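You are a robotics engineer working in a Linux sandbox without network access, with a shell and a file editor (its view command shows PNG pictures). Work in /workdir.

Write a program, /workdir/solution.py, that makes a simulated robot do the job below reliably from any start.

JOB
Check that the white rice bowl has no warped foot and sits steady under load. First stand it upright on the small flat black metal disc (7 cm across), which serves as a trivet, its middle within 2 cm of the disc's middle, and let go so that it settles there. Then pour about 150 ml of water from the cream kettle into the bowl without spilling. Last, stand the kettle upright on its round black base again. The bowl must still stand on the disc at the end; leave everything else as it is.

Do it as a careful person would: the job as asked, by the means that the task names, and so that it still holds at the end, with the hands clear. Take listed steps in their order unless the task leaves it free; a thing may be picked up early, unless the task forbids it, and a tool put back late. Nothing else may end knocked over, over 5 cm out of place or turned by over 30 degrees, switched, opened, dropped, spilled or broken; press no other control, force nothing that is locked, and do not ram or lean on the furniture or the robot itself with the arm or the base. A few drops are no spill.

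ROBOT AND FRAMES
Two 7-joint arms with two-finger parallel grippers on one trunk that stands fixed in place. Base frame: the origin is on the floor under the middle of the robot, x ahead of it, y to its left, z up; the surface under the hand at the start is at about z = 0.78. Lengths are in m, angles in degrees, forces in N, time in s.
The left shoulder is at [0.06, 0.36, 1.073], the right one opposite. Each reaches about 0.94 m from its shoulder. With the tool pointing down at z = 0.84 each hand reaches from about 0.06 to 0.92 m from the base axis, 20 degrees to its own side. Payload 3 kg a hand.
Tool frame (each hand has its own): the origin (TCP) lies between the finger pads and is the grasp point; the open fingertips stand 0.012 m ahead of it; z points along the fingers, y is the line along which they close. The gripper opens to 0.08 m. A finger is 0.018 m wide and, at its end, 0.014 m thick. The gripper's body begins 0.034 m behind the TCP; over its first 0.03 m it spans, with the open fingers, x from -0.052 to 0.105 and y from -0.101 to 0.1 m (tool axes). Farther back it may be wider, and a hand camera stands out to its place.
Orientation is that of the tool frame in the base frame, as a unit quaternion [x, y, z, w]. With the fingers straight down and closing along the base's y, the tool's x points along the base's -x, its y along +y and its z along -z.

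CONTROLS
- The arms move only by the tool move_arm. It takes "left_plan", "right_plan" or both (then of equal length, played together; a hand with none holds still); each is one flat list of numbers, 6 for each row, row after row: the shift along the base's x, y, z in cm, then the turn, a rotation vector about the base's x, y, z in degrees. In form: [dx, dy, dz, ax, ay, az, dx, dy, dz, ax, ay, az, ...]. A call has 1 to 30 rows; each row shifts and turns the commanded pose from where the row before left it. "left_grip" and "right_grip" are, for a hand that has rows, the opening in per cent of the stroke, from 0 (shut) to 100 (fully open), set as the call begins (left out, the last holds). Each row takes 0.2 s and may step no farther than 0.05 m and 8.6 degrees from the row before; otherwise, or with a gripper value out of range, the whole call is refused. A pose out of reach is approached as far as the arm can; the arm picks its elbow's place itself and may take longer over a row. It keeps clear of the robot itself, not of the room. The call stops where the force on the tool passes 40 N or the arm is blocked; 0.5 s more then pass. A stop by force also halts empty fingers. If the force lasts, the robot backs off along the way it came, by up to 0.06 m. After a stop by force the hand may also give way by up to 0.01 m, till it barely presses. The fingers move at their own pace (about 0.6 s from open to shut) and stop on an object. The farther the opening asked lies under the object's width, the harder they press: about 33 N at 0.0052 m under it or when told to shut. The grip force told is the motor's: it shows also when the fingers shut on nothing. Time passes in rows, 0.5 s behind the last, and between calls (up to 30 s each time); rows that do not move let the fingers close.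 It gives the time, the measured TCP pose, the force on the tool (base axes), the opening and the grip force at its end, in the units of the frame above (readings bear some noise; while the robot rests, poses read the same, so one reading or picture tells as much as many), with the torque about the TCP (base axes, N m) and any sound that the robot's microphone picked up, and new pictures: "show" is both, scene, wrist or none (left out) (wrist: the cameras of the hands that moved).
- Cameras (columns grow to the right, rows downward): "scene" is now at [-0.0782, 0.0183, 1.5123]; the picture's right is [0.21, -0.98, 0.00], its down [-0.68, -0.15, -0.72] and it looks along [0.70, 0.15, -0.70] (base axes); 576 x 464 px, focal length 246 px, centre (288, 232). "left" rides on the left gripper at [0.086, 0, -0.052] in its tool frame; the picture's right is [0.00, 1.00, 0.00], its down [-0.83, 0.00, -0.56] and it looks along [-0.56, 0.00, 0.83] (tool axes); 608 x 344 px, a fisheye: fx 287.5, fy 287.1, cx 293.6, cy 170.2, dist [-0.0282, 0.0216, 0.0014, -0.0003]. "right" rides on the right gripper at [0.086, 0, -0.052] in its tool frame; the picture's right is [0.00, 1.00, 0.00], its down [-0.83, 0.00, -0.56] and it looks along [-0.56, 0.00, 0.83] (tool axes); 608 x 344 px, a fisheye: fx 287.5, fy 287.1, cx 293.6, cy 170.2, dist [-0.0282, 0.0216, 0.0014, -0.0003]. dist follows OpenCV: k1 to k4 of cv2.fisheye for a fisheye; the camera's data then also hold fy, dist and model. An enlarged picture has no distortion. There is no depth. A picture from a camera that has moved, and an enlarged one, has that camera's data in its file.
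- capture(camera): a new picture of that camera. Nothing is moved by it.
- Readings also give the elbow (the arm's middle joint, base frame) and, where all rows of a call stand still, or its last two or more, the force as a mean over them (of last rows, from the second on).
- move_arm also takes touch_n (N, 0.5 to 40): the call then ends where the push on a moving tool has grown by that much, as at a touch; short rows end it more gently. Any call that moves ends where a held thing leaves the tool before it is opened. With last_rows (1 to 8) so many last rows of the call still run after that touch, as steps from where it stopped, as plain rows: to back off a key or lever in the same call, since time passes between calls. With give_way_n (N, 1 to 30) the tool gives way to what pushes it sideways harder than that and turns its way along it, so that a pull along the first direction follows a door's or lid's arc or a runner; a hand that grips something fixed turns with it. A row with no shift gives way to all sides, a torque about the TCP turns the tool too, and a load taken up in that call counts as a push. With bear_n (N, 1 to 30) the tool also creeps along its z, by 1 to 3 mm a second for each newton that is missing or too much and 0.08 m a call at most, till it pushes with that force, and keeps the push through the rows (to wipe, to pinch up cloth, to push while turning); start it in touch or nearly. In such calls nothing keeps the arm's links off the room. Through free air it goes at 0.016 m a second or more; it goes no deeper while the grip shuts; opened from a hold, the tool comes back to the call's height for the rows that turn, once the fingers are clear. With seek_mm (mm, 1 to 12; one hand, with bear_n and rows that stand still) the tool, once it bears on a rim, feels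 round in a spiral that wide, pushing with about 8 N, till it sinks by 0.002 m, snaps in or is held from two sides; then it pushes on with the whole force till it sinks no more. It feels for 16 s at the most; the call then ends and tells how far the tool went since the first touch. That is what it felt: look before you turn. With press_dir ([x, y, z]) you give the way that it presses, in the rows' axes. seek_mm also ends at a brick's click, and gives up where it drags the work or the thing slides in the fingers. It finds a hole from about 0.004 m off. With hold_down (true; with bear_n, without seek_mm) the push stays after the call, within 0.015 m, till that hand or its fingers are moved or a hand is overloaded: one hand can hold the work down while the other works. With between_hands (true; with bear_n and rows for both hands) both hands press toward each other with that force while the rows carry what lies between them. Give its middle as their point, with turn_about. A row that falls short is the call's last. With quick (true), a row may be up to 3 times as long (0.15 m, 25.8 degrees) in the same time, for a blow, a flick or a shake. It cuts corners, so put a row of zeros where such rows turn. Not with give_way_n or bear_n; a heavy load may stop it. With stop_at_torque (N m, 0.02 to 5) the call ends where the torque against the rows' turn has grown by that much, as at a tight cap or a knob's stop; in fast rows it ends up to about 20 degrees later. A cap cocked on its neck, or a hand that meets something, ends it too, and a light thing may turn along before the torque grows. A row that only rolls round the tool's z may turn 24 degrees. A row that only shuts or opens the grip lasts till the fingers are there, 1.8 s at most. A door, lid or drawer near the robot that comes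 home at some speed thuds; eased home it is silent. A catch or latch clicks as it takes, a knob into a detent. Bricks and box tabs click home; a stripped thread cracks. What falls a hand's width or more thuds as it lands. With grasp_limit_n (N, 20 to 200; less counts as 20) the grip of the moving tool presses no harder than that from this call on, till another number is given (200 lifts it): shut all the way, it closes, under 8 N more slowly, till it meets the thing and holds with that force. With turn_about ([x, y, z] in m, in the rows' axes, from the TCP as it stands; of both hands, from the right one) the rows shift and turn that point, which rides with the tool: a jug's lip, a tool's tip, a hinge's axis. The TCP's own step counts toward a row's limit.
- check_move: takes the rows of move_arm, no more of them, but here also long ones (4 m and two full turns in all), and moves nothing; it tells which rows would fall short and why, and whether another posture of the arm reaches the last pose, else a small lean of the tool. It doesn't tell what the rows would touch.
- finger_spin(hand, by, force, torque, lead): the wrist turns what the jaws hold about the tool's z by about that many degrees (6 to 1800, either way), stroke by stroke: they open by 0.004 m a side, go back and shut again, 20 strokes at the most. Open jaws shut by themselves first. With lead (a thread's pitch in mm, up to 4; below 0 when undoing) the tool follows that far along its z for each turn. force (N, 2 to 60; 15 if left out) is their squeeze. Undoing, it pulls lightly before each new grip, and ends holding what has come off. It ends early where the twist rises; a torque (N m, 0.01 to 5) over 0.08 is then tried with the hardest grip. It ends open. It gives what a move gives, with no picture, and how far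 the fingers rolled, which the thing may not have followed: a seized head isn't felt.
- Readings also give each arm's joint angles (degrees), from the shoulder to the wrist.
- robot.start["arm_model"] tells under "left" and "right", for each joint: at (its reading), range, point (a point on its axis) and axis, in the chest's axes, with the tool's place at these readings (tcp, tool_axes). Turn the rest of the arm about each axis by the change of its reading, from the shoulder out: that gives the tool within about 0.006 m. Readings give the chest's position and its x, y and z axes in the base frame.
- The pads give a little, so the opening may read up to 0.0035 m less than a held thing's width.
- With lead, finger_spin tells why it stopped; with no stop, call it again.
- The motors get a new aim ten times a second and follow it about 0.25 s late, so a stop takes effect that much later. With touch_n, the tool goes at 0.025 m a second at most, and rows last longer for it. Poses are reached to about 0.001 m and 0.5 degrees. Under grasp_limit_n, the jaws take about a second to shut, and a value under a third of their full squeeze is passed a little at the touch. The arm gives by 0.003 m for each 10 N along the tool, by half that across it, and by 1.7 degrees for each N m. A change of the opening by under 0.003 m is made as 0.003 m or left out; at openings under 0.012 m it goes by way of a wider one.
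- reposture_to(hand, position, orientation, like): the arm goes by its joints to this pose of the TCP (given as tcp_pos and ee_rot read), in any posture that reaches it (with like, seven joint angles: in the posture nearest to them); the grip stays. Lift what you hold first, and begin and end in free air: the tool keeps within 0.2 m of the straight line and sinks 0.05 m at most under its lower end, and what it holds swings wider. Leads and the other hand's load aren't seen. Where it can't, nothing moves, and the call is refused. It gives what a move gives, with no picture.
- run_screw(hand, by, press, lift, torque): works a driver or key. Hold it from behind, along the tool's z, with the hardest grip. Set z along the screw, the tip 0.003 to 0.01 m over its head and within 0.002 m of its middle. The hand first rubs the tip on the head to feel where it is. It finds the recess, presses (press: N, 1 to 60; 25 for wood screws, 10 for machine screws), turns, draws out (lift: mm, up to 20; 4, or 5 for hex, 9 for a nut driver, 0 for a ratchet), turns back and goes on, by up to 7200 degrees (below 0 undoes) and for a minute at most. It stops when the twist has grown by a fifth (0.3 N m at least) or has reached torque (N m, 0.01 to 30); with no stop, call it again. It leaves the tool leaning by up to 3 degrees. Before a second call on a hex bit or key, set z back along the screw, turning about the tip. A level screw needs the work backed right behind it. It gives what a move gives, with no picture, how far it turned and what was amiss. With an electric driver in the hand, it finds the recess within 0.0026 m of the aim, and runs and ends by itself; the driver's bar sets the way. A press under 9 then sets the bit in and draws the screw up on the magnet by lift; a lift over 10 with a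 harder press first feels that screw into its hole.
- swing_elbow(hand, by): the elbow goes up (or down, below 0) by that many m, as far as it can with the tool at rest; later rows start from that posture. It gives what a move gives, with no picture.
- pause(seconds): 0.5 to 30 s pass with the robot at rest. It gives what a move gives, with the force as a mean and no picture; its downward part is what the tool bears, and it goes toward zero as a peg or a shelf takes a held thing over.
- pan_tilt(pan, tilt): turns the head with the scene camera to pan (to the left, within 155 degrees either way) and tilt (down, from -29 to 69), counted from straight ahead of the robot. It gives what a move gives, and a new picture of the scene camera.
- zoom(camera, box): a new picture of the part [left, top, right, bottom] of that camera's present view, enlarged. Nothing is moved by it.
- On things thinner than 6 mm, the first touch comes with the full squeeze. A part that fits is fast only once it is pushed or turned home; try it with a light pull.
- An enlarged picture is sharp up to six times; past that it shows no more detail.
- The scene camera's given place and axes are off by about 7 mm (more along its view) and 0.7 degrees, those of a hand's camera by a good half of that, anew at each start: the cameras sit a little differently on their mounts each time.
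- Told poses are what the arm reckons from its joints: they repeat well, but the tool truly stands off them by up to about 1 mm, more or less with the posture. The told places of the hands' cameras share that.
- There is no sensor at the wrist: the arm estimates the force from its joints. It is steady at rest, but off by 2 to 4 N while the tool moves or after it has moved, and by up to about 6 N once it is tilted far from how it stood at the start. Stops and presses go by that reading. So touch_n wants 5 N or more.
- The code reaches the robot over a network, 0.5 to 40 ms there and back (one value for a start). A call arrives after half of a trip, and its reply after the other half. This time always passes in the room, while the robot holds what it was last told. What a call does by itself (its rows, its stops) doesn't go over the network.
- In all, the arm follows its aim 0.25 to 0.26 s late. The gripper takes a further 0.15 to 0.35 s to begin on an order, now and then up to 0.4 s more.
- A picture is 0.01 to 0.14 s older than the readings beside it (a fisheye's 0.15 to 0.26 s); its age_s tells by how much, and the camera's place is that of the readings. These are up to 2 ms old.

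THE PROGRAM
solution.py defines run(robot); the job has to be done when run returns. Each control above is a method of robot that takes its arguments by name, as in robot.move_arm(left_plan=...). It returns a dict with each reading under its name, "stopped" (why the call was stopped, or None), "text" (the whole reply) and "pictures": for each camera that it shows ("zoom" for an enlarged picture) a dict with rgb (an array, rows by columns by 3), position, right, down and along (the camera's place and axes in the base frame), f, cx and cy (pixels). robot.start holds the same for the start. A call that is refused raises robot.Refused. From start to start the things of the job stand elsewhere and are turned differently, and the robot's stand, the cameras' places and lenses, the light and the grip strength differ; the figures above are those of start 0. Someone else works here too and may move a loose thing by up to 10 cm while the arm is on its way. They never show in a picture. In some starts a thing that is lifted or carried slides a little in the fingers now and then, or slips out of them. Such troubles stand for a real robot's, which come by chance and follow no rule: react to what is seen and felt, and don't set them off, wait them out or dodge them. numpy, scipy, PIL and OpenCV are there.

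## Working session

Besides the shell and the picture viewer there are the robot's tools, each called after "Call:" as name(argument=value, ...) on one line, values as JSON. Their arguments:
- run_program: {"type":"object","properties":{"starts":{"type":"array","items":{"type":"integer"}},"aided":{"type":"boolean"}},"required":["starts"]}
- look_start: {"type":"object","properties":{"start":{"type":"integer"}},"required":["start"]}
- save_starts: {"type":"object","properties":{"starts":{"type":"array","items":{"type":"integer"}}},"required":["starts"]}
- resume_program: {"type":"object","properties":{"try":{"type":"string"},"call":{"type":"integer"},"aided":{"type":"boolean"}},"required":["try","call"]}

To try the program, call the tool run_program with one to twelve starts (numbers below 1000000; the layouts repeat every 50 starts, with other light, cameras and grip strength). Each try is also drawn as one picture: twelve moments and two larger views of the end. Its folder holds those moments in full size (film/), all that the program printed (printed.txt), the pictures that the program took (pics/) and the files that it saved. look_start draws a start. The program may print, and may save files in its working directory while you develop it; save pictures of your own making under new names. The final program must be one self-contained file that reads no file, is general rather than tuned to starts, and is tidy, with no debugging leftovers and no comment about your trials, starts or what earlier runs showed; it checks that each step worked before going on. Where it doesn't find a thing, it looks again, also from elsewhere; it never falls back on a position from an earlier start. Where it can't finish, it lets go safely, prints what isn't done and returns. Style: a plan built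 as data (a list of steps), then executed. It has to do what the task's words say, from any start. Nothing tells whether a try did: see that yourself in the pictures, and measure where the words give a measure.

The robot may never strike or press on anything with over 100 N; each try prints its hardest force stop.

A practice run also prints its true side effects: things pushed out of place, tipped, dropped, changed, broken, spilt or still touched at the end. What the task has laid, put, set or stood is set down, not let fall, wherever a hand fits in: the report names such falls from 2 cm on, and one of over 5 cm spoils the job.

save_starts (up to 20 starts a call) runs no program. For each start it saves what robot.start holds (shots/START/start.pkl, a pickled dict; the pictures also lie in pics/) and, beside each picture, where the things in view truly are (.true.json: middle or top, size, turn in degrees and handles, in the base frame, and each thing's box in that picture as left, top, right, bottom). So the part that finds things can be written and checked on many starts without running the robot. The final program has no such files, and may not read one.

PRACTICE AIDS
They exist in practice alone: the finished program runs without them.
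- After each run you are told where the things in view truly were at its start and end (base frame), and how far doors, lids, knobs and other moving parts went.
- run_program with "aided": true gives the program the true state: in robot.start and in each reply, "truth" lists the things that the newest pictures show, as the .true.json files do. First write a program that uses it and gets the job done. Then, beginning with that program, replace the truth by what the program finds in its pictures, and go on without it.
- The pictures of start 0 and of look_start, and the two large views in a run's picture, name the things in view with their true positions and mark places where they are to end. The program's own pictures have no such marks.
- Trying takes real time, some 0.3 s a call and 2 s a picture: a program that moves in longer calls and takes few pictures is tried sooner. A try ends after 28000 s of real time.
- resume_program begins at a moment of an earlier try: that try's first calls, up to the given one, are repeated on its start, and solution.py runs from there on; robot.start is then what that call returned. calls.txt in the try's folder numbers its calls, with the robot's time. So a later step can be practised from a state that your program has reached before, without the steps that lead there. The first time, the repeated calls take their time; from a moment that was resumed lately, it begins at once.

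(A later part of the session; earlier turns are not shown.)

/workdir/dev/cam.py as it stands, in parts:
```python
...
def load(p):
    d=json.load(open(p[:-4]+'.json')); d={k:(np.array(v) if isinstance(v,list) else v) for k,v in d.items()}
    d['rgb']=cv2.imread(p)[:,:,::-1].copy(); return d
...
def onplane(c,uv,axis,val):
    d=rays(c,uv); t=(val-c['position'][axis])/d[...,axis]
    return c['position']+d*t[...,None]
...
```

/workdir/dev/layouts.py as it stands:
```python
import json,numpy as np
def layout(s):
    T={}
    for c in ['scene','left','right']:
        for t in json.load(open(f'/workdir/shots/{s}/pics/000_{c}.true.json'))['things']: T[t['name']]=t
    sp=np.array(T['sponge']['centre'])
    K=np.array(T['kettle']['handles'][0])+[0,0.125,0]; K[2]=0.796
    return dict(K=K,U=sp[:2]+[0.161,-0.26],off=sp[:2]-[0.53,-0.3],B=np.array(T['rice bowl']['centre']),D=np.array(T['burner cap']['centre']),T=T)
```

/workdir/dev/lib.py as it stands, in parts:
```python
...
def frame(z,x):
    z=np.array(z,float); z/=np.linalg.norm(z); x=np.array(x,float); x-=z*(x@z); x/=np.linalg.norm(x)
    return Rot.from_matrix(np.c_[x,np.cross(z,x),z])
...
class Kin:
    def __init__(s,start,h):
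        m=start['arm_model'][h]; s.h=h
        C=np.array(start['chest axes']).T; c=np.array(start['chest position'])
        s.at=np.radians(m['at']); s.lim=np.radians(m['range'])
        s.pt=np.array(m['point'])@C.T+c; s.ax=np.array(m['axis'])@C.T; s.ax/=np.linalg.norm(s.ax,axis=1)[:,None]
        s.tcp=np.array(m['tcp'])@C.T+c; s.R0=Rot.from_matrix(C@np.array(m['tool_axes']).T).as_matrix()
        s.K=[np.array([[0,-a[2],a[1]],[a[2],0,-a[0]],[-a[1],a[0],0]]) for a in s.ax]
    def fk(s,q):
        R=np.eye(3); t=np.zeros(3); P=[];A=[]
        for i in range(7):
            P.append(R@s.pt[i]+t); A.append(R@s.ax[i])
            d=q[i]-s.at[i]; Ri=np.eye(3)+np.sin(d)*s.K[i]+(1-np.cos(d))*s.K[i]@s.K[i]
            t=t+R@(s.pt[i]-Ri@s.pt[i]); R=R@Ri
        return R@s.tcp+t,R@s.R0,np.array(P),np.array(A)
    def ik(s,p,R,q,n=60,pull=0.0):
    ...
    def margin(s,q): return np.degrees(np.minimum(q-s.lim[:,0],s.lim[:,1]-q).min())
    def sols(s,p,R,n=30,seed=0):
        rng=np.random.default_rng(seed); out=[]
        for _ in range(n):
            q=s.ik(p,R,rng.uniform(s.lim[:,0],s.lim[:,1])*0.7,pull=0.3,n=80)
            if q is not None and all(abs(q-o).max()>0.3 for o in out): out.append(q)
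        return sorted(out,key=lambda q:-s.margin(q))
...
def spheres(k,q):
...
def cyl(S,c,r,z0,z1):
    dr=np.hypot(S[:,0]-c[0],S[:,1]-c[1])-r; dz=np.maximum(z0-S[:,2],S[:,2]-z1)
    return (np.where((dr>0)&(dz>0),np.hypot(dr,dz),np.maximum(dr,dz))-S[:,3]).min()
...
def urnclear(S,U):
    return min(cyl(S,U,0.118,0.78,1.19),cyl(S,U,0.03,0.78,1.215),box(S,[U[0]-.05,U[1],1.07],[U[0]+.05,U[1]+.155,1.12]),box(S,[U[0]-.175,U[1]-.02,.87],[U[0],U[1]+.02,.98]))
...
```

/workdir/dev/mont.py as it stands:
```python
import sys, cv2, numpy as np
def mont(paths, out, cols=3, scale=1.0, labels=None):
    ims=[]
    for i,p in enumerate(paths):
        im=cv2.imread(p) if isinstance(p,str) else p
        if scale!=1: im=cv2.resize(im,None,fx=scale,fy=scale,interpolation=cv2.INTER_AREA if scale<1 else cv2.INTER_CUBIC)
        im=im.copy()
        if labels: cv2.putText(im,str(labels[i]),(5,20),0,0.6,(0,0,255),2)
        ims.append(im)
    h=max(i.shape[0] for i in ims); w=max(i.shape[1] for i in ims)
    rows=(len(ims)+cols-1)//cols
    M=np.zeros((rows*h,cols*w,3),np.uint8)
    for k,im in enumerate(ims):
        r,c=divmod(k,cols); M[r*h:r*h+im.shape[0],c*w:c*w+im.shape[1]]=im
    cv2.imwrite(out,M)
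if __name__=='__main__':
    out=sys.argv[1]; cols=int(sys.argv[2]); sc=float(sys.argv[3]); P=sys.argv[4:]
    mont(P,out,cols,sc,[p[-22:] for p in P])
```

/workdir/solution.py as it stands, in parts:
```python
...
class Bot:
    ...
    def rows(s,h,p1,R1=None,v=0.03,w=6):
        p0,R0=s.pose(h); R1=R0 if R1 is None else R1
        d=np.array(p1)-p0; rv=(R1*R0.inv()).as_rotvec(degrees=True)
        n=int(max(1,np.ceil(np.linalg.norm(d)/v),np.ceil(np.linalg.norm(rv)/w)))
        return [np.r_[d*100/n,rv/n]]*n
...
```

Call:
run_program(starts=[0,3], aided=true)

```text
start 0: the program ran to its end; ended at 39 s after 18 calls; force stops 0; side effects: kettle is still touched; picture: runs/007_start0/film.png
truly, at the start (base frame, m): rice bowl middle [0.587, 0.112, 0.812], turned 122.0 degrees; burner cap middle [0.376, 0.333, 0.788], turned -163.0 degrees; kettle middle [0.79, -0.129, 0.894], turned -90.0 degrees; kettle lid middle [0.791, -0.101, 0.995], turned to -0.0 degrees (shut 0.0, open 82.0); urn lid middle [0.691, -0.56, 1.187], turned -90.0 degrees; microwave power dial middle [0.59, 0.547, 0.974], turned to 180.0 degrees (shut 0.0, open 180.0); kettle switch middle [0.693, -0.153, 0.818], turned to -0.0 degrees (shut 0.0, open 14.0); sponge middle [0.53, -0.3, 0.795]; urn tap lever middle [0.535, -0.56, 0.953], turned to 0.0 degrees (shut 0.0, open 60.0); microwave timer dial middle [0.59, 0.547, 0.877], turned to -0.0 degrees (shut 0.0, open 300.0); mug middle [0.713, 0.386, 0.828], turned -80.0 degrees; urn heat dial middle [0.582, -0.5, 0.831], turned to 180.0 degrees (shut 180.0, open 0.0); kettle base middle [0.79, -0.098, 0.791], turned -90.0 degrees
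truly, at the end (base frame, m): rice bowl middle [0.587, 0.112, 0.812], turned 122.0 degrees; burner cap middle [0.376, 0.333, 0.788], turned -163.0 degrees; kettle middle [0.759, -0.113, 0.945], turned -151.0 degrees; kettle lid middle [0.787, -0.098, 1.045], turned to -0.0 degrees (shut 0.0, open 82.0); kettle switch middle [0.687, -0.043, 0.871], turned to 0.0 degrees (shut 0.0, open 14.0); kettle base middle [0.79, -0.098, 0.791], turned -90.0 degrees; sponge middle [0.53, -0.3, 0.795]; microwave power dial middle [0.59, 0.547, 0.974], turned to 180.0 degrees (shut 0.0, open 180.0); mug middle [0.851, 0.135, 0.828], turned -86.0 degrees; microwave timer dial middle [0.59, 0.547, 0.877], turned to -0.0 degrees (shut 0.0, open 300.0); mug middle [0.713, 0.386, 0.828], turned -80.0 degrees; urn heat dial middle [0.582, -0.5, 0.831], turned to 180.0 degrees (shut 180.0, open 0.0); urn lid middle [0.691, -0.56, 1.187], turned -90.0 degrees; urn middle [0.665, -0.56, 0.975], turned -90.0 degrees
truly, parts that move: kettle lid turns from 0 (shut) to 82 (open) degrees: -0 at the start, -0 to -0 on the way, -0 at the end; microwave power dial turns from 0 (shut) to 180 (open) degrees: 180 at the start, 180 to 180 on the way, 180 at the end; kettle switch turns from 0 (shut) to 14 (open) degrees: -0 at the start, -0 to -0 on the way, 0 at the end; urn tap lever turns from 0 (shut) to 60 (open) degrees: 0 at the start, 0 to 0 on the way, 0 at the end; microwave timer dial turns from 0 (shut) to 300 (open) degrees: -0 at the start, -0 to -0 on the way, -0 at the end; urn heat dial turns from 180 (shut) to 0 (open) degrees: 180 at the start, 180 to 180 on the way, 180 at the end
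turned p [0.7121, -0.1435, 0.9679] F [-1.5, -1.6, 0.6] M [0.31, 0.03, 0.16] open 0.0237 gf 32.9 | kettle [0.762, -0.112, 0.894] yaw -150.0 tilt 0 foot 0.796 [0.681, -0.159, 0.909]
{'name': 'kettle base', 'centre': [0.79, -0.098, 0.791], 'size': [0.179, 0.179, 0.023], 'yaw': -90.0, 'tilt': 0, 'foot_top_z': [0.78, 0.803]} [27.1, 29.0, -5.4, 94.9, -20.6, 55.2, 3.7]
rep t 21.2 p [0.6257, -0.0926, 1.1193] q [-0.353, 0.613, -0.613, 0.351] F [-2.7, -2.2, 2.4] M [-0.05, 0.34, 0.48] open 0.0477 gf 0.0 j [86.4, 13.5, -47.7, 121.8, -96.4, 68.4, 43.9]
pre t 22.9 p [0.6509, -0.1077, 0.9687] q [0.351, -0.612, 0.613, -0.355] F [-3.5, -0.7, 3.4] M [0.05, 0.42, 0.25] open 0.0477 gf 0.0 j [77.6, 35.7, -42.8, 118.1, -94.3, 60.5, 61.3]
at p [0.7123, -0.143, 0.9691] F [-3.6, -1.4, 1.8] M [0.0, 0.51, 0.38] open 0.0477 gf 0.0 | kettle [0.762, -0.112, 0.894] yaw -150.0 tilt 0 foot 0.796 [0.681, -0.158, 0.909]
shut p [0.7123, -0.1428, 0.975] F [-5.4, -2.3, 16.6] M [0.01, 0.32, 0.37] open 0.0255 gf 33.1 | kettle [0.762, -0.112, 0.894] yaw -151.0 tilt 0 foot 0.796 [0.68, -0.158, 0.909]
short by 0.009
lift p [0.7123, -0.1427, 0.9813] F [-2.1, -2.1, -7.9] M [-0.36, 0.76, 0.32] open 0.0255 gf 33.5 | kettle [0.759, -0.113, 0.898] yaw -151.0 tilt 2 foot 0.796 [0.678, -0.159, 0.917]
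lift p [0.7124, -0.1432, 0.999] F [-1.7, -2.4, -9.4] M [-0.32, 0.93, 0.28] open 0.0255 gf 32.4 | kettle [0.759, -0.114, 0.915] yaw -151.0 tilt 2 foot 0.813 [0.678, -0.159, 0.934]
lift p [0.7126, -0.1432, 1.0143] F [-2.6, -1.5, -9.7] M [-0.43, 1.17, 0.32] open 0.0255 gf 32.8 | kettle [0.759, -0.114, 0.93] yaw -151.0 tilt 2 foot 0.828 [0.678, -0.16, 0.95]
lift p [0.7124, -0.1428, 1.0293] F [-2.4, -1.8, -9.9] M [-0.5, 1.17, 0.29] open 0.0255 gf 33.3 | kettle [0.759, -0.114, 0.945] yaw -151.0 tilt 2 foot 0.843 [0.678, -0.159, 0.965]
pause p [0.7125, -0.1428, 1.0292] F [-2.4, -2.0, -9.9] M [-0.54, 1.2, 0.28] open 0.0255 gf 33.3 | kettle [0.759, -0.113, 0.945] yaw -151.0 tilt 2 foot 0.842 [0.678, -0.159, 0.965]

start 3: the program ran to its end; ended at 39 s after 18 calls; force stops 1, the hardest at 40 N; side effects: kettle is still touched; picture: runs/007_start3/film.png
truly, at the start (base frame, m): rice bowl middle [0.621, 0.127, 0.812], turned 157.0 degrees; burner cap middle [0.481, 0.113, 0.788], turned -179.0 degrees; kettle middle [0.79, -0.097, 0.894], turned -90.0 degrees; kettle lid middle [0.791, -0.069, 0.995], turned to -0.0 degrees (shut 0.0, open 82.0); microwave power dial middle [0.59, 0.547, 0.974], turned to 180.0 degrees (shut 0.0, open 180.0); kettle switch middle [0.693, -0.121, 0.818], turned to -0.0 degrees (shut 0.0, open 14.0); sponge middle [0.53, -0.3, 0.795]; microwave timer dial middle [0.59, 0.547, 0.877], turned to -0.0 degrees (shut 0.0, open 300.0); mug middle [0.713, 0.418, 0.828], turned -80.0 degrees; urn lid middle [0.691, -0.56, 1.187], turned -90.0 degrees; urn tap lever middle [0.535, -0.56, 0.953], turned to 0.0 degrees (shut 0.0, open 60.0); kettle base middle [0.79, -0.066, 0.791], turned -90.0 degrees; urn heat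 dial middle [0.582, -0.5, 0.831], turned to 180.0 degrees (shut 180.0, open 0.0); mug middle [0.846, 0.293, 0.828], turned -103.0 degrees
truly, at the end (base frame, m): rice bowl middle [0.621, 0.127, 0.812], turned 157.0 degrees; burner cap middle [0.481, 0.113, 0.788], turned -179.0 degrees; kettle middle [0.757, -0.053, 0.916], turned 160.0 degrees; kettle lid middle [0.787, -0.064, 1.016], turned to -0.0 degrees (shut 0.0, open 82.0); kettle switch middle [0.764, 0.047, 0.841], turned to 0.0 degrees (shut 0.0, open 14.0); kettle base middle [0.79, -0.066, 0.791], turned -90.0 degrees; microwave power dial middle [0.59, 0.547, 0.974], turned to 180.0 degrees (shut 0.0, open 180.0); mug middle [0.851, 0.167, 0.828], turned -86.0 degrees; microwave timer dial middle [0.59, 0.547, 0.877], turned to -0.0 degrees (shut 0.0, open 300.0); sponge middle [0.53, -0.3, 0.795]; mug middle [0.713, 0.418, 0.828], turned -80.0 degrees; mug middle [0.846, 0.293, 0.828], turned -103.0 degrees
truly, parts that move: kettle lid turns from 0 (shut) to 82 (open) degrees: -0 at the start, -0 to -0 on the way, -0 at the end; microwave power dial turns from 0 (shut) to 180 (open) degrees: 180 at the start, 180 to 180 on the way, 180 at the end; kettle switch turns from 0 (shut) to 14 (open) degrees: -0 at the start, -0 to -0 on the way, 0 at the end; microwave timer dial turns from 0 (shut) to 300 (open) degrees: -0 at the start, -0 to -0 on the way, -0 at the end; urn tap lever turns from 0 (shut) to 60 (open) degrees: 0 at the start, 0 to 0 on the way, 0 at the end; urn heat dial turns from 180 (shut) to 0 (open) degrees: 180 at the start, 180 to 180 on the way, 180 at the end
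turned p [0.7045, -0.035, 0.9677] F [-1.5, -0.7, -1.4] M [0.11, -0.22, -0.21] open 0.0239 gf 42.4 | kettle [0.761, -0.054, 0.894] yaw 160.0 tilt 0 foot 0.796 [0.673, -0.022, 0.909]
{'name': 'kettle base', 'centre': [0.79, -0.066, 0.791], 'size': [0.179, 0.179, 0.023], 'yaw': -90.0, 'tilt': 0, 'foot_top_z': [0.78, 0.803]} [35.4, 50.9, -9.5, 55.2, -5.5, 89.0, 49.3]
short by 0.05
rep t 22.1 p [0.6013, 0.0029, 1.066] q [0.697, -0.122, 0.697, 0.122] F [2.7, -2.8, -4.9] M [-0.31, -0.46, 0.16] open 0.0479 gf 0.1 j [57.8, 17.6, -9.4, 118.5, -103.7, 73.3, -41.6]
pre t 23.8 p [0.6289, -0.0078, 0.9157] q [0.696, -0.124, 0.697, 0.122] F [0.9, -0.7, -2.1] M [-0.22, -0.03, -0.04] open 0.0479 gf 0.0 j [56.8, 37.3, -11.2, 111.6, -106.0, 73.1, -27.7]
at p [0.6953, -0.0317, 0.9164] F [-0.3, -1.0, -4.0] M [-0.36, -0.24, -0.05] open 0.0479 gf 0.0 | kettle [0.762, -0.054, 0.894] yaw 160.0 tilt 0 foot 0.796 [0.674, -0.021, 0.909]
STOP stopped in row 1 (right hand): the force on the tool passed its limit at 40 N (the readings are from after the
shut p [0.695, -0.0316, 0.9161] F [1.0, -2.0, -3.7] M [-0.28, -0.12, -0.05] open 0.0 gf 0.1 | kettle [0.765, -0.056, 0.894] yaw 160.0 tilt 0 foot 0.796 [0.677, -0.025, 0.909]
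lift p [0.6949, -0.0308, 0.9312] F [1.2, -2.2, -3.4] M [-0.26, -0.25, 0.0] open 0.0 gf 0.1 | kettle [0.764, -0.056, 0.894] yaw 160.0 tilt 0 foot 0.796 [0.675, -0.025, 0.909]
lift p [0.6955, -0.0319, 0.944] F [4.3, -2.7, -7.3] M [-0.29, -0.39, -0.03] open 0.0 gf 0.0 | kettle [0.762, -0.056, 0.894] yaw 161.0 tilt 0 foot 0.796 [0.674, -0.025, 0.909]
lift p [0.6952, -0.0311, 0.9587] F [1.6, -2.5, -16.8] M [0.15, 0.63, 0.1] open 0.0002 gf 1.7 | kettle [0.757, -0.053, 0.901] yaw 160.0 tilt 2 foot 0.799 [0.67, -0.022, 0.92]
lift p [0.6951, -0.0309, 0.9744] F [1.6, -2.4, -15.5] M [0.22, 0.69, 0.07] open 0.0002 gf 1.4 | kettle [0.757, -0.053, 0.917] yaw 160.0 tilt 2 foot 0.815 [0.67, -0.022, 0.936]
pause p [0.6951, -0.0309, 0.9741] F [1.5, -2.4, -15.5] M [0.24, 0.69, 0.06] open 0.0002 gf 0.8 | kettle [0.757, -0.053, 0.916] yaw 160.0 tilt 2 foot 0.814 [0.67, -0.022, 0.935]
```

```bash
cd /workdir; P=""; for D in $(ls -d runs/* | tail -2); do P="$P $(ls $D/pics/*_right.png | tail -1) $(ls $D/pics/*_scene.png | tail -1) $(ls $D/pics/*zoom.png)"; done; python3 dev/mont.py pics/a.png 3 0.8 $P
```

```text
(no output)
```

View /workdir/pics/a.png

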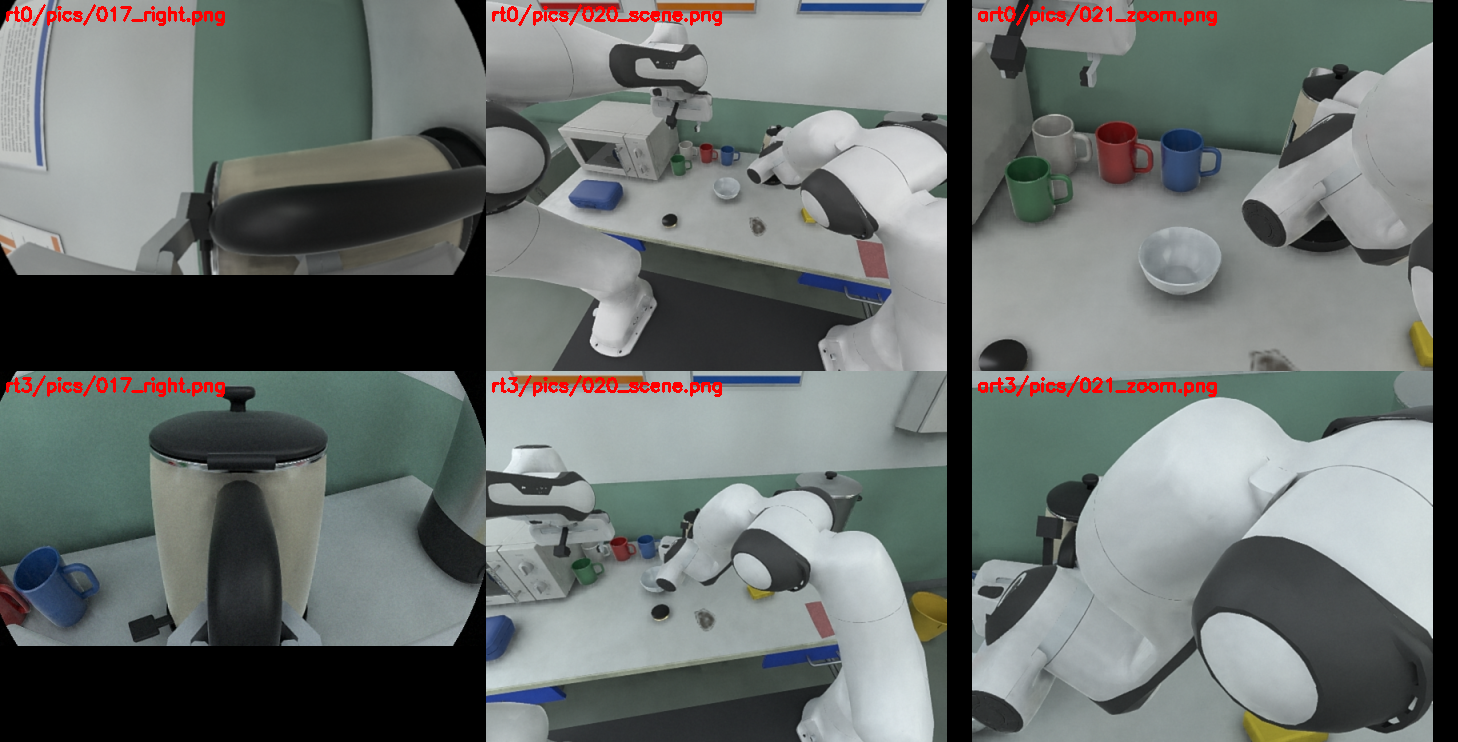

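```bash
cd /workdir; cat > /tmp/a.py <<'E'
exec(open('/workdir/dev/lib.py').read()); exec(open('/workdir/dev/layouts.py').read())
print(sorted([tuple((layout(s)['K'][:2]-layout(s)['U']).round(3).tolist())+(s,) for s in range(40)],key=lambda t:t[1])[:14])
import sys; sys.path.insert(0,'/workdir/dev')
from cam import *
# look at urn handle + hand geometry
from mont import mont
out=[]
c=load('/workdir/runs/006_start3/pics/013_zoom.png')
for s in [25,4]:
    out.append(cv2.resize(cv2.imread(f'/workdir/shots/{s}/pics/000_right.png'),None,fx=1.3,fy=1.3))
for s in [25,13]:
    out.append(cv2.resize(cv2.imread(f'/workdir/shots/{s}/pics/000_scene.png')[40:300,230:],None,fx=2.2,fy=2.2))
mont(out,'/workdir/pics/a.png',2)
E
python3 /tmp/a.py
```

```text
[(0.099, 0.262, 25), (0.099, 0.266, 13), (0.099, 0.272, 4), (0.099, 0.28, 33), (0.099, 0.292, 21), (0.099, 0.296, 18), (0.099, 0.311, 37), (0.099, 0.312, 5), (0.099, 0.324, 7), (0.099, 0.33, 39), (0.099, 0.348, 11), (0.099, 0.356, 36), (0.099, 0.361, 6), (0.099, 0.368, 17)]
```

View /workdir/pics/a.png

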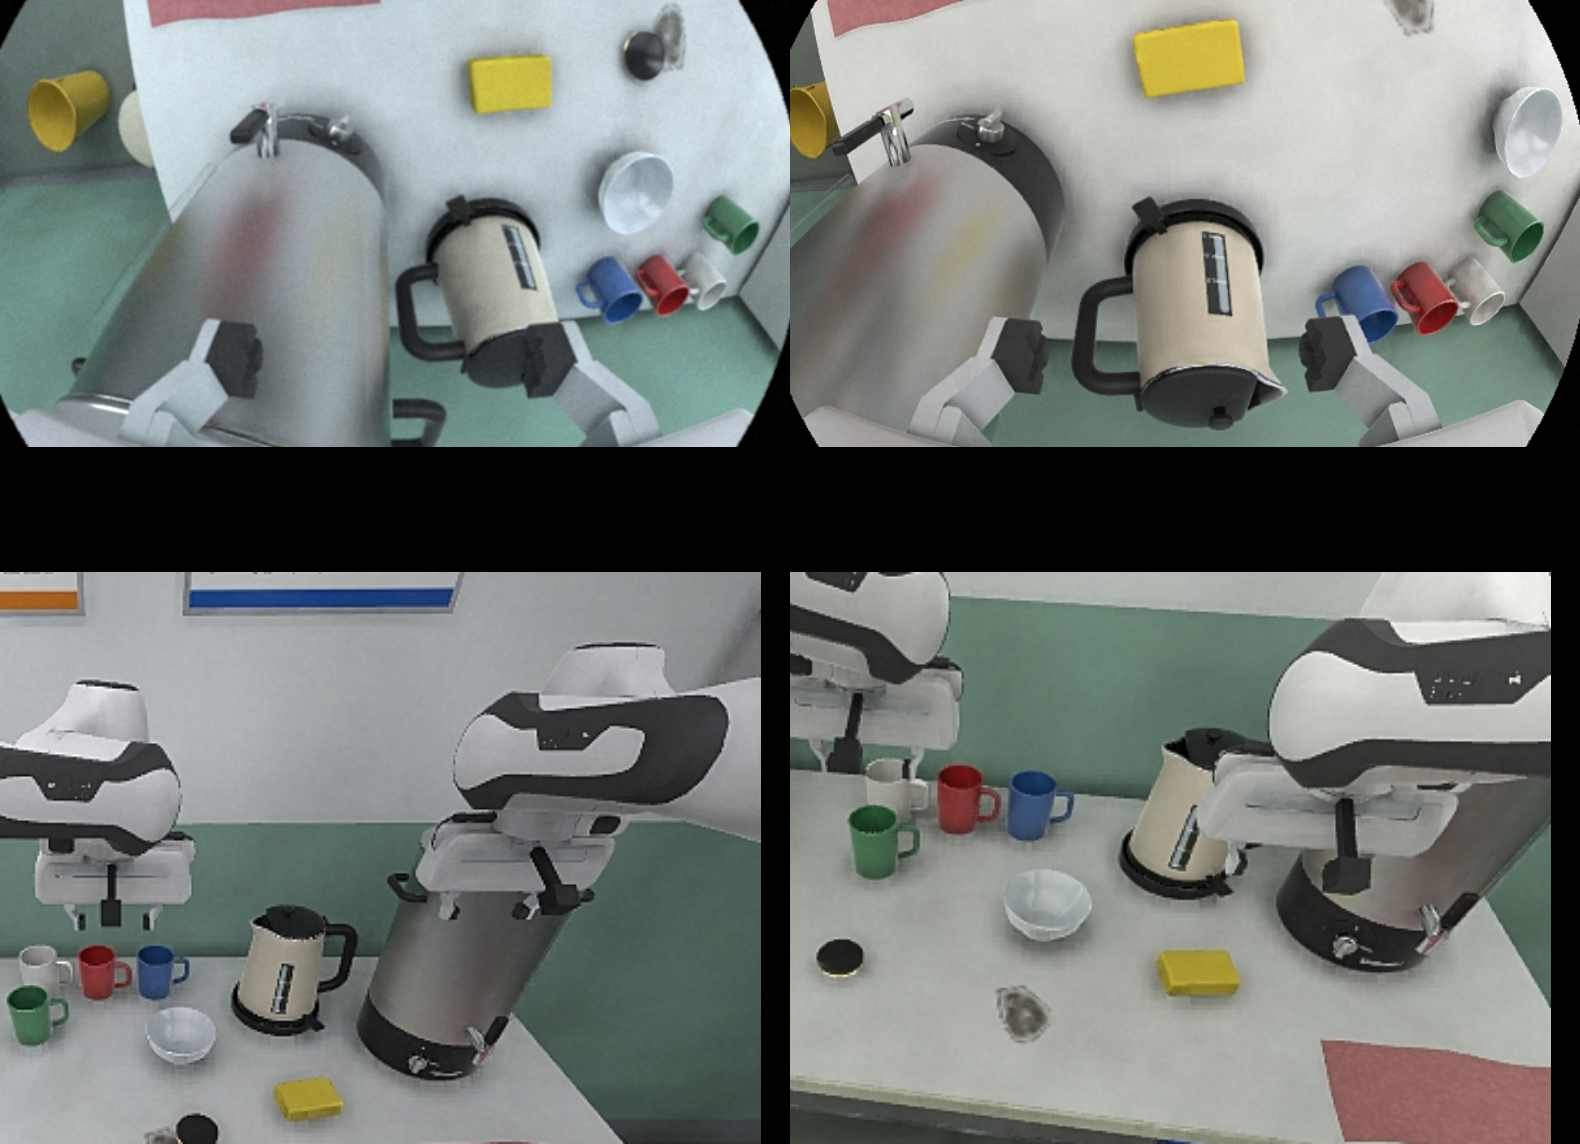

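```bash
cd /workdir; cat > /tmp/a.py <<'E'
exec(open('/workdir/dev/lib.py').read()); exec(open('/workdir/dev/layouts.py').read())
st=pickle.load(open('/workdir/shots/0/start.pkl','rb'))
k=Kin(st,'right'); np.set_printoptions(precision=2)
def follow(k,q0,p1,R1,n=30):
    p0,R0=k.fk(q0)[:2]; R0=Rot.from_matrix(R0); rv=(R1*R0.inv()).as_rotvec(); q=q0
    for t in np.linspace(0,1,n+1)[1:]:
        q=k.ik(p0+(p1-p0)*t,Rot.from_rotvec(rv*t)*R0,q)
        if q is None: return None
    return q
for a,b in [([8.4,-1.4,5.3,105.5,0.2,76.0,13.7],[5.6,15.9,10.3,104.7,-15.4,36.3,-64.7]),([5.6,15.9,10.3,104.7,-15.4,36.3,-64.7],[7.0,31.9,7.5,96.9,-19.7,28.3,-62.1]),
   ([86.4,13.5,-47.7,121.8,-96.4,68.4,43.9],[77.6,35.7,-42.8,118.1,-94.3,60.5,61.3]),([57.8,17.6,-9.4,118.5,-103.7,73.3,-41.6],[56.8,37.3,-11.2,111.6,-106.0,73.1,-27.7]),
   ([8.4,-1.4,5.3,105.5,0.2,76.0,13.7],[15.4,10.3,7.4,130.6,-23.9,22.4,43.4]),([15.4,10.3,7.4,130.6,-23.9,22.4,43.4],[84.7,38.0,-61.5,139.4,-5.7,-22.0,48.0]),([-75.8,72.1,88.8,134.0,-163.8,44.8,20.6],[-77.8,68.2,95.5,133.0,-154.2,42.7,17.0])]:
    p,R=k.fk(np.radians(b))[:2]; q=follow(k,np.radians(a),p,Rot.from_matrix(R))
    print(b, None if q is None else np.degrees(q).round(1))
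def clear(k,q,L):
    S=spheres(k,q); D=L['D']
    return min(urnclear(S,L['U']),cyl(S,D,0.066,0.78,0.86),(S[:,2]-S[:,3]).min()-0.81)
for s in [3,25,33,9,32,4,30,19]:
    L=layout(s); K=L['K']; print('start',s,K,L['U'],L['D'])
    for turn in [60,75,90,105,120]:
        Rz=Rot.from_euler('z',-turn,degrees=True)
        for name,g,R in [('Bup',[0,-0.10,0.145],frame([0,1,0],[0,0,1]))]:
            c=[(min(k.margin(q)/300,clear(k,q,L)),q) for q in k.sols(K+Rz.apply(g),Rz*R,n=20)]
            for sg in (1,-1):
                cc=[t for t in c if t[1][4]*sg>0]
                if cc:
                    sc,q=max(cc,key=lambda t:t[0])
                    if sc>0.02: print('  ',turn,name,np.degrees(q).round(),k.margin(q).round(),'clear',clear(k,q,L).round(3),k.fk(q)[2][3])
E
python3 /tmp/a.py
```

```text
[5.6, 15.9, 10.3, 104.7, -15.4, 36.3, -64.7] [  5.7  15.9  10.1 104.7 -15.4  36.3 -64.7]
[7.0, 31.9, 7.5, 96.9, -19.7, 28.3, -62.1] [  7.1  31.9   7.4  96.9 -19.6  28.3 -62.2]
[77.6, 35.7, -42.8, 118.1, -94.3, 60.5, 61.3] [ 77.6  35.7 -42.8 118.1 -94.3  60.5  61.3]
[56.8, 37.3, -11.2, 111.6, -106.0, 73.1, -27.7] [  55.5   37.1   -9.7  111.7 -106.6   73.8  -27.9]
[15.4, 10.3, 7.4, 130.6, -23.9, 22.4, 43.4] [ 15.6  10.3   7.2 130.6 -23.8  22.4  43.4]
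[84.7, 38.0, -61.5, 139.4, -5.7, -22.0, 48.0] None
[-77.8, 68.2, 95.5, 133.0, -154.2, 42.7, 17.0] [ -77.8   68.5   95.5  133.  -154.2   42.8   16.8]
start 3 [ 0.79 -0.07  0.8 ] [ 0.69 -0.56] [0.48 0.11 0.79]
   90 Bup [  27.   30.    5.  119. -144.   65.  -20.] 20.0 clear 0.041 [ 0.26 -0.25  1.31]
   105 Bup [  28.   35.   11.  111. -125.   74.  -32.] 39.0 clear 0.037 [ 0.27 -0.23  1.28]
   120 Bup [-90. -71. 115.  98. -54.  39. -47.] 28.0 clear 0.031 [ 0.14 -0.05  1.14]
start 25 [ 0.79 -0.3   0.8 ] [ 0.69 -0.56] [ 0.47 -0.1   0.79]
   105 Bup [   2.   23.   14.  131. -149.   70.  -18.] 15.0 clear 0.041 [ 0.26 -0.33  1.33]
   120 Bup [ 145.  -50. -120.  126. -149.   98.  -46.] 15.0 clear 0.031 [ 0.32 -0.46  1.24]
start 33 [ 0.84 -0.28  0.8 ] [ 0.74 -0.56] [ 0.5  -0.15  0.79]
   105 Bup [  10.   29.    6.  120. -146.   65.  -19.] 18.0 clear 0.031 [ 0.28 -0.31  1.31]
   120 Bup [  10.   35.   13.  112. -127.   74.  -31.] 37.0 clear 0.031 [ 0.3  -0.3   1.29]
start 9 [ 0.88 -0.09  0.8 ] [ 0.69 -0.51] [0.36 0.29 0.79]
   90 Bup [  34.   39.  -10.  102. -147.   53.  -15.] 17.0 clear 0.041 [ 0.29 -0.23  1.27]
   105 Bup [  32.   43.   -2.   95. -125.   61.  -32.] 39.0 clear 0.041 [ 0.3  -0.21  1.25]
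   120 Bup [-105.  -76.  115.   82.  -52.   37.  -51.] 23.0 clear 0.041 [ 0.21 -0.07  1.12]
start 32 [ 0.69 -0.19  0.8 ] [ 0.69 -0.61] [0.35 0.31 0.79]
   60 Bup [-71.  46.  70. 142. 142.  49. -23.] 22.0 clear 0.041 [ 0.21 -0.57  1.27]
   90 Bup [  65.   18.  -38.  146. -150.   67.   -1.] 14.0 clear 0.041 [ 0.17 -0.24  1.35]
   105 Bup [ 146.  -42. -115.  143. -150.   98.  -39.] 14.0 clear 0.041 [ 0.3  -0.43  1.29]
   120 Bup [   5.   30.   35.  130. -118.   94.  -30.] 44.0 clear 0.041 [ 0.27 -0.29  1.31]
start 4 [ 0.79 -0.34  0.8 ] [ 0.69 -0.61] [ 0.38 -0.14  0.79]
   105 Bup [  22.   22.  -10.  132. -150.   65.   -9.] 14.0 clear 0.041 [ 0.25 -0.3   1.33]
   120 Bup [ 140.  -47. -121.  129. -151.   94.  -44.] 13.0 clear 0.041 [ 0.31 -0.47  1.26]
start 30 [ 0.84 -0.09  0.8 ] [ 0.69 -0.51] [0.41 0.06 0.79]
   90 Bup [  29.   33.   -3.  111. -148.   59.  -17.] 16.0 clear 0.041 [ 0.27 -0.24  1.29]
   105 Bup [  29.   38.    4.  104. -127.   67.  -31.] 37.0 clear 0.041 [ 0.29 -0.23  1.27]
   120 Bup [-98. -73. 115.  91. -55.  36. -47.] 26.0 clear 0.041 [ 0.18 -0.06  1.13]
start 19 [ 0.79 -0.04  0.8 ] [ 0.69 -0.51] [0.44 0.45 0.79]
   75 Bup [  78.   44.  -51.  117. -156.   49.   18.] 8.0 clear 0.041 [ 0.18 -0.12  1.27]
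   90 Bup [  31.   32.    4.  115. -141.   64.  -22.] 23.0 clear 0.041 [ 0.26 -0.23  1.3 ]
   105 Bup [  32.   38.   10.  106. -123.   74.  -34.] 41.0 clear 0.041 [ 0.27 -0.21  1.27]
   120 Bup [-91. -72. 116.  92. -50.  42. -51.] 27.0 clear 0.041 [ 0.14 -0.05  1.14]
```

```bash
cd /workdir; cat > dev/kin.py <<'E'
import cv2
import numpy as np
from scipy.spatial.transform import Rotation as Rot

UP = np.array([0.0, 0.0, 1.0])
LEVEL = np.array([[0.0, 0.0, 1.0], [0.0, -1.0, 0.0], [1.0, 0.0, 0.0]])


def heading(deg):
    a = np.radians(deg)
    return np.stack([np.cos(a), np.sin(a), np.zeros_like(a)], -1)


def spin(axis, deg):
    a = np.radians(deg)
    i, j = (axis + 1) % 3, (axis + 2) % 3
    R = np.zeros(np.shape(a) + (3, 3))
    R[..., axis, axis] = 1
    R[..., i, i] = R[..., j, j] = np.cos(a)
    R[..., j, i], R[..., i, j] = np.sin(a), -np.sin(a)
    return R


def tool_axes(yaw, dip, roll):
    return spin(2, yaw) @ spin(1, dip) @ LEVEL @ spin(2, roll)


def apply(R, v):
    return np.einsum('...ij,...j->...i', R, v)


class Arm:
    def __init__(self, start, hand):
        m = start['arm_model'][hand]
        chest, origin = np.array(start['chest axes']).T, np.array(start['chest position'])
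        self.hand = hand
        self.inner = 1 if hand == 'right' else -1
        self.zero = np.radians(m['at'])
        self.low, self.high = np.radians(m['range']).T
        self.points = np.array(m['point']) @ chest.T + origin
        axes = np.array(m['axis']) @ chest.T
        self.axes = axes / np.linalg.norm(axes, axis=1, keepdims=True)
        self.cross = [np.cross(np.eye(3), a) for a in self.axes]
        self.tcp = np.array(m['tcp']) @ chest.T + origin
        self.tool = Rot.from_matrix(chest @ np.array(m['tool_axes']).T).as_matrix()

    def forward(self, q):
        R, t = np.eye(3), np.zeros(q.shape[:-1] + (3,))
        points, axes = [], []
        for i, K in enumerate(self.cross):
            point = R @ self.points[i] + t
            d = (q[..., i] - self.zero[i])[..., None, None]
            R = R @ (np.eye(3) + np.sin(d) * K + (1 - np.cos(d)) * (K @ K))
            t = point - R @ self.points[i]
            points.append(point)
            axes.append(R @ self.axes[i])
        return R @ self.tcp + t, R @ self.tool, np.stack(points, -2), np.stack(axes, -2)

    def step(self, q, p, R):
        tcp, tool, points, axes = self.forward(q)
        turn = Rot.from_matrix(R @ tool.swapaxes(-1, -2)).as_rotvec()
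        error = np.concatenate([p - tcp, 0.3 * turn], -1)
        J = np.concatenate([np.cross(axes, tcp[:, None] - points), 0.3 * axes], -1)
        dq = (J @ np.linalg.solve(J.swapaxes(1, 2) @ J + 2e-5 * np.eye(6), error[..., None]))[..., 0]
        dq *= np.minimum(1, 0.4 / (np.abs(dq).max(1, keepdims=True) + 1e-9))
        return np.clip(q + dq, self.low, self.high), np.linalg.norm(error, axis=1)

    def follow(self, q, ps, Rs):
        track, miss = [], np.zeros(len(q))
        for p, R in zip(ps, Rs):
            for _ in range(3):
                q, error = self.step(q, p, R)
            track.append(q)
            miss = np.maximum(miss, error)
        return np.array(track), miss

    def postures(self, p, R, tries=120, apart=0.25):
        q = np.random.default_rng(0).uniform(self.low, self.high, (tries, 7))
        q[:, :3] *= 0.6
        q[:, 1] = np.abs(q[:, 1])
        for _ in range(40):
            q, error = self.step(q, p, R)
        found = []
        for k in np.argsort(-self.room(q)):
            if error[k] < 1e-3 and self.room(q[k]) > 6 and all(np.abs(q[k] - f).max() > apart for f in found):
                found.append(q[k])
        return np.array(found).reshape(-1, 7)

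    def room(self, q):
        return np.degrees(np.minimum(q - self.low, self.high - q).min(-1))

    def balls(self, q):
        tcp, tool, points, axes = self.forward(q)
        shoulder, upper, elbow, wrist = (points[..., i, :] for i in (1, 2, 3, 5))
        fore = axes[..., 4, :] * -np.sign(((elbow - wrist) * axes[..., 4, :]).sum(-1, keepdims=True))
        side = self.inner * axes[..., 5, :]
        x, y, z = tool[..., 0], tool[..., 1], tool[..., 2]
        rods = [(shoulder, upper, 0.075, 4),
                (elbow - 0.05 * axes[..., 3, :], elbow + 0.05 * axes[..., 3, :], 0.075, 2),
                (wrist - 0.36 * fore, wrist - 0.18 * fore, 0.065, 3),
                (wrist - 0.18 * fore + 0.05 * side, wrist + 0.075 * side, 0.055, 4),
                (wrist, wrist, 0.06, 1),
                (tcp - 0.215 * z, tcp - 0.11 * z, 0.05, 3),
                (tcp - 0.125 * z - 0.05 * x, tcp - 0.125 * z + 0.05 * x, 0.04, 2),
                (tcp - 0.066 * z - 0.075 * y, tcp - 0.066 * z + 0.075 * y, 0.034, 5),
                (tcp - 0.06 * z + 0.09 * x, tcp - 0.06 * z + 0.09 * x, 0.028, 1)]
        centres = [a + (b - a) * s for a, b, _, n in rods for s in np.linspace(0, 1, n)]
        return np.stack(centres, -2), np.array([r for _, _, r, n in rods for _ in range(n)])


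def gap_to_post(balls, foot, radius, top):
    centres, radii = balls
    out = np.hypot(centres[..., 0] - foot[0], centres[..., 1] - foot[1]) - radius
    over = centres[..., 2] - top
    return (np.where((out > 0) & (over > 0), np.hypot(out, over), np.maximum(out, over)) - radii).min(-1)


def gap_to_box(balls, low, high):
    centres, radii = balls
    d = np.maximum(np.array(low) - centres, centres - np.array(high))
    return (np.linalg.norm(np.maximum(d, 0), axis=-1) + np.minimum(d.max(-1), 0) - radii).min(-1)


def gap_to_balls(balls, others):
    gaps = [(np.linalg.norm(balls[0] - c, axis=-1) - balls[1] - r).min(-1) for c, r in zip(*others)]
    return np.min(gaps, 0)


def between(keys, counts):
    keys = np.asarray(keys, float)
    legs = [keys[i] + np.multiply.outer(np.arange(1, n + 1) / n, keys[i + 1] - keys[i]) for i, n in enumerate(counts)]
    return np.concatenate(legs)
E
cat > /tmp/a.py <<'E'
exec(open('/workdir/dev/kin.py').read()); exec(open('/workdir/dev/layouts.py').read())
import pickle,time,itertools
np.set_printoptions(precision=3,suppress=True,linewidth=200)
st=pickle.load(open('/workdir/shots/0/start.pkl','rb'))
A=Arm(st,'right')
print(A.forward(np.radians([[5.8, 27.3, 9.4, 95.1, -17.4, 34.5, -64.4]]))[0])
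for s in range(40):
    st=pickle.load(open(f'/workdir/shots/{s}/start.pkl','rb')); L=layout(s)
    A=Arm(st,'right'); B=A.balls(A.zero); U=L['U']
    g=min(gap_to_post(B,U,0.118,1.19),gap_to_box(B,[U[0]-.05,U[1],1.1],[U[0]+.05,U[1]+.155,1.13]))
    Al=Arm(st,'left'); o=L['off']
    if g<0.08 or s<3: print(s,st['right_tcp_pos'],st['right_ee_rot'],U,round(g,3))
print(np.array([pickle.load(open(f'/workdir/shots/{s}/start.pkl','rb'))['left_tcp_pos']+pickle.load(open(f'/workdir/shots/{s}/start.pkl','rb'))['right_tcp_pos'] for s in range(40)]).T.take([0,1,2,3,4,5],0).__array__().round(2).min(1))
X=np.array([pickle.load(open(f'/workdir/shots/{s}/start.pkl','rb'))['left_tcp_pos']+pickle.load(open(f'/workdir/shots/{s}/start.pkl','rb'))['right_tcp_pos'] for s in range(40)]); print(X.max(0))
import sys; sys.path.insert(0,'/workdir/dev')
from cam import *
c=load('/workdir/shots/0/pics/000_scene.png')
print('microwave',onplane(c,[[222,225],[115,209]],2,0.79),onplane(c,[[207,163],[90,163]],0,0.604), 'table front',onplane(c,[[200,292],[500,352]],2,0.78),'back',onplane(c,[[320,189],[420,200]],2,0.78))
E
python3 /tmp/a.py
```

```text
[[ 0.79  -0.186  1.029]]
0 [0.5992, -0.228, 1.1708] [0.0, 1.0, 0.0, 0.0] [ 0.691 -0.56 ] 0.12
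1 [0.6608, -0.1016, 1.0941] [0.0, 1.0, 0.0, 0.0] [ 0.691 -0.56 ] 0.196
2 [0.5465, -0.143, 1.1555] [0.0, 1.0, 0.0, 0.0] [ 0.691 -0.51 ] 0.156
4 [0.5613, -0.3687, 1.1061] [0.0, 1.0, 0.0, 0.0] [ 0.691 -0.61 ] 0.057
6 [0.6286, -0.2354, 1.0805] [0.0, 1.0, 0.0, 0.0] [ 0.691 -0.56 ] 0.062
11 [0.5716, -0.2458, 1.1063] [0.0, 1.0, 0.0, 0.0] [ 0.691 -0.51 ] 0.054
25 [0.528, -0.4498, 1.1711] [0.0, 1.0, 0.0, 0.0] [ 0.691 -0.56 ] 0.034
27 [0.6637, -0.1899, 1.1031] [0.0, 1.0, 0.0, 0.0] [ 0.691 -0.51 ] 0.064
[ 0.37  0.03  1.07  0.41 -0.45  1.08]
[ 0.622  0.468  1.182  0.664 -0.04   1.182]
microwave [[0.628 0.461 0.79 ]
 [0.627 0.992 0.79 ]] [[0.604 0.443 1.1  ]
 [0.604 0.941 1.043]] table front [[ 0.305  0.407  0.78 ]
 [ 0.303 -0.517  0.78 ]] back [[ 1.002  0.078  0.78 ]
 [ 1.011 -0.414  0.78 ]]
```

```bash
cd /workdir; cat > dev/proto.py <<'E'
np.set_printoptions(precision=3,suppress=True,linewidth=200)
LIP=np.array([0.039,0,0.1795])
def poses(keys,off=np.zeros(3)):
    R=tool_axes(keys[...,3],keys[...,4],keys[...,5]); return keys[...,:3]-R@off,R
class Bot:
    def __init__(s,robot):
        s.r=robot; s.T={}; s.upd(robot.start); s.arm={h:Arm(robot.start,h) for h in('left','right')}
    def upd(s,rep):
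        if 'left_tcp_pos' in rep: s.s=rep
        for t in rep.get('truth',[]) or []: s.T[t['name']]=t
        if rep.get('stopped'): print('STOP',rep['stopped'][:120])
        return rep
    def pose(s,h): return np.array(s.s[h+'_tcp_pos']),Rot.from_quat(s.s[h+'_ee_rot']).as_matrix()
    def q(s,h): return np.radians(s.s[h+'_joint angles'])
    def through(s,h,ps,Rs,v=0.03,w=6,grip=None,show=None,base=None,**k):
        p0,R0=base or s.pose(h); rows=[]
        for p,R in zip(ps,Rs):
            d=p-p0; rv=Rot.from_matrix(R@R0.T).as_rotvec(degrees=True)
            n=int(max(1,np.ceil(np.linalg.norm(d)/v),np.ceil(np.linalg.norm(rv)/w)))
            rows+=[np.r_[d*100/n,rv/n]]*n; p0,R0=p,R
        return s.play(h,rows,grip,show,**k)
    def play(s,h,rows,grip=None,show=None,**k):
        for i in range(0,len(rows),30):
            a={h+'_plan':[float(x) for x in np.ravel(rows[i:i+30])]}
            if grip is not None: a[h+'_grip']=grip
            if show and i+30>=len(rows): a['show']=show
            rep=s.upd(s.r.move_arm(**a,**k))
            if rep['stopped']: break
        return rep
    def go(s,h,p,R=None,**k):
        rep=s.through(h,[np.array(p)],[s.pose(h)[1] if R is None else R],**k)
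        e=np.linalg.norm(s.pose(h)[0]-p)
        if e>0.005: print('short by',round(e,3))
        return rep
    def grip(s,h,g,n=6,**k): return s.play(h,[np.zeros(6)]*n,grip=g,**k)
    def repost(s,h,p,R,q):
        s.upd(s.r.reposture_to(hand=h,position=[float(x) for x in p],orientation=[float(x) for x in Rot.from_matrix(R).as_quat()],like=[float(x) for x in np.degrees(q)]))
        print('repost',np.degrees(q).round(),s.s[h+'_joint angles'])
def brief(b,h,tag):
    x=b.s; k=b.T['kettle']; R=b.pose(h)[1]
    print(tag,'t',x['t'],x[h+'_tcp_pos'],'dip %.1f'%np.degrees(np.arctan2(-R[2,2],R[2,0])),'F',x[h+'_ft_force'],'M',x[h+'_wrist_torque'],'op',x[h+'_opening'],x[h+'_gripper_force'],'| k',k['centre'],k['yaw'],'tilt',k['tilt'],k['handles'][0],{a:v for a,v in k.items() if a not in('name','centre','size','yaw','tilt','handles','foot_top_z','box')} or '')
def twist(b,h,K,az,by,dip,yaw0):
    t=np.linspace(0,1,int(abs(by)/4)+2); a=az+by*t
    ps=K+0.221*UP-0.013*heading(a); Rs=tool_axes(yaw0+by*t,dip+0*t,180+0*t)
    z=Rs[0][:,2]
    b.go(h,ps[0]+[0,0,0.05],Rs[0],grip=55); b.go(h,ps[0]+[0,0,0.003],Rs[0],v=0.012)
    b.grip(h,0,show='both'); brief(b,h,'knob')
    b.through(h,ps[1:]+[0,0,0.003],Rs[1:],show='scene'); brief(b,h,'twisted'); print(b.s[h+'_joint angles'],b.T['kettle lid']['now'])
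    b.grip(h,55); b.go(h,b.pose(h)[0]+[0,0,0.05])
def plan_carry(A,K,az,B,U):
    yaw=az+180; R=tool_axes(yaw,0,0); g=K+0.145*UP+0.102*heading(az)
    qs=A.postures(g,R); C=[]
    for i in range(len(qs)):
        for py in (20,45,70,90):
            for vy in (-30,-10,10):
              for vz in (1.12,1.22):
                lip=g+R@LIP; P=np.array([B[0],B[1],0.92])-0.015*heading(py)
                C.append((i,[[*lip,yaw,0,0],[*(lip+0.05*UP),yaw,0,0],[*(lip+0.09*UP-0.06*heading(yaw)),yaw,5,0],[0.68,K[1]+0.03,vz-0.1,vy,35,0],[P[0],P[1],1.0,py,38,0],[*P,py,55,0],[*P,py,85,0]]))
    keys=np.array([c[1] for c in C]).swapaxes(0,1); q0=qs[[c[0] for c in C]]
    ps,Rs=poses(between(keys,[1,2,8,12,4,4]),LIP); Q,miss=A.follow(q0,ps,Rs); Bl=A.balls(Q)
    gap=np.min([gap_to_post(Bl,U,0.16,1.22),gap_to_post(Bl,B,0.066,0.86),(Bl[0][...,2]-Bl[1]).min(-1)-0.80],0).min(0)
    jump=np.degrees(np.abs(np.diff(Q,axis=0)).max((0,2)))
    sc=np.min([gap,A.room(Q).min(0)/400,(30-jump)/300],0)-miss*20; i=np.argmax(sc)
    print('plan',len(C),sc[i],gap[i],A.room(Q).min(0)[i],jump[i],keys[:,i],np.degrees(Q[[0,10,22,-1],i]).round())
    return q0[i],keys[:,i],g,R
E
cat > dev/e5.py <<'E'
def run(robot):
    b=Bot(robot); h='right'; A=b.arm[h]
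    K=np.array(b.T['kettle']['handles'][0])+[0,0.125,0]; K[2]=0.796
    B=np.array(b.T['rice bowl']['centre']); U=np.array(b.T['sponge']['centre'][:2])+[0.161,-0.26]
    b.go('left',[0.42,0.52,1.25])
    b.go(h,[0.48,K[1]+0.05,1.2])
    dip=70 if K[0]<0.85 else 55
    b.go(h,K+[-0.05,0,0.33],tool_axes(12,dip,180))
    twist(b,h,K,-90,-52,dip,12)
    az=b.T['kettle']['yaw']
    twist(b,h,K,az,-195-az,dip,12)
    az=b.T['kettle']['yaw']; k=b.T['kettle']; K[:2]=(np.array(k['handles'][0])-0.125*heading(az))[:2]; print('K',K)
    q0,keys,g,R=plan_carry(A,K,az,B,U)
    z=R[:,2]; pre=g-z*0.075; hi=pre+[-0.02,0,0.18]
    t=np.linspace(0,1,4)[1:,None]
    Q,_=A.follow(q0[None],np.r_[g+(pre-g)*t,pre+(hi-pre)*t][:,None],[R[None]]*6)
    b.go(h,hi+[0,0,0.05]); b.repost(h,hi,R,Q[-1,0])
    b.go(h,pre,R,grip=70,show='wrist'); b.go(h,g,R,v=0.012,touch_n=7,show='wrist'); brief(b,h,'at')
    b.grip(h,0,n=10,show='both',grasp_limit_n=20,give_way_n=6); brief(b,h,'shut')
    b.grip(h,0,n=2,grasp_limit_n=200)
    b.through(h,*poses(between(keys[:2],[8]),LIP),show='both'); brief(b,h,'lifted')
    b.through(h,*poses(between(keys[1:4],[4,10]),LIP),show='both'); brief(b,h,'via')
    b.through(h,*poses(between(keys[3:5],[12]),LIP),show='both'); brief(b,h,'over'); print(b.s[h+'_joint angles'])
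E
cat dev/kin.py dev/proto.py dev/e5.py > solution.py
```

```text
(no output)
```

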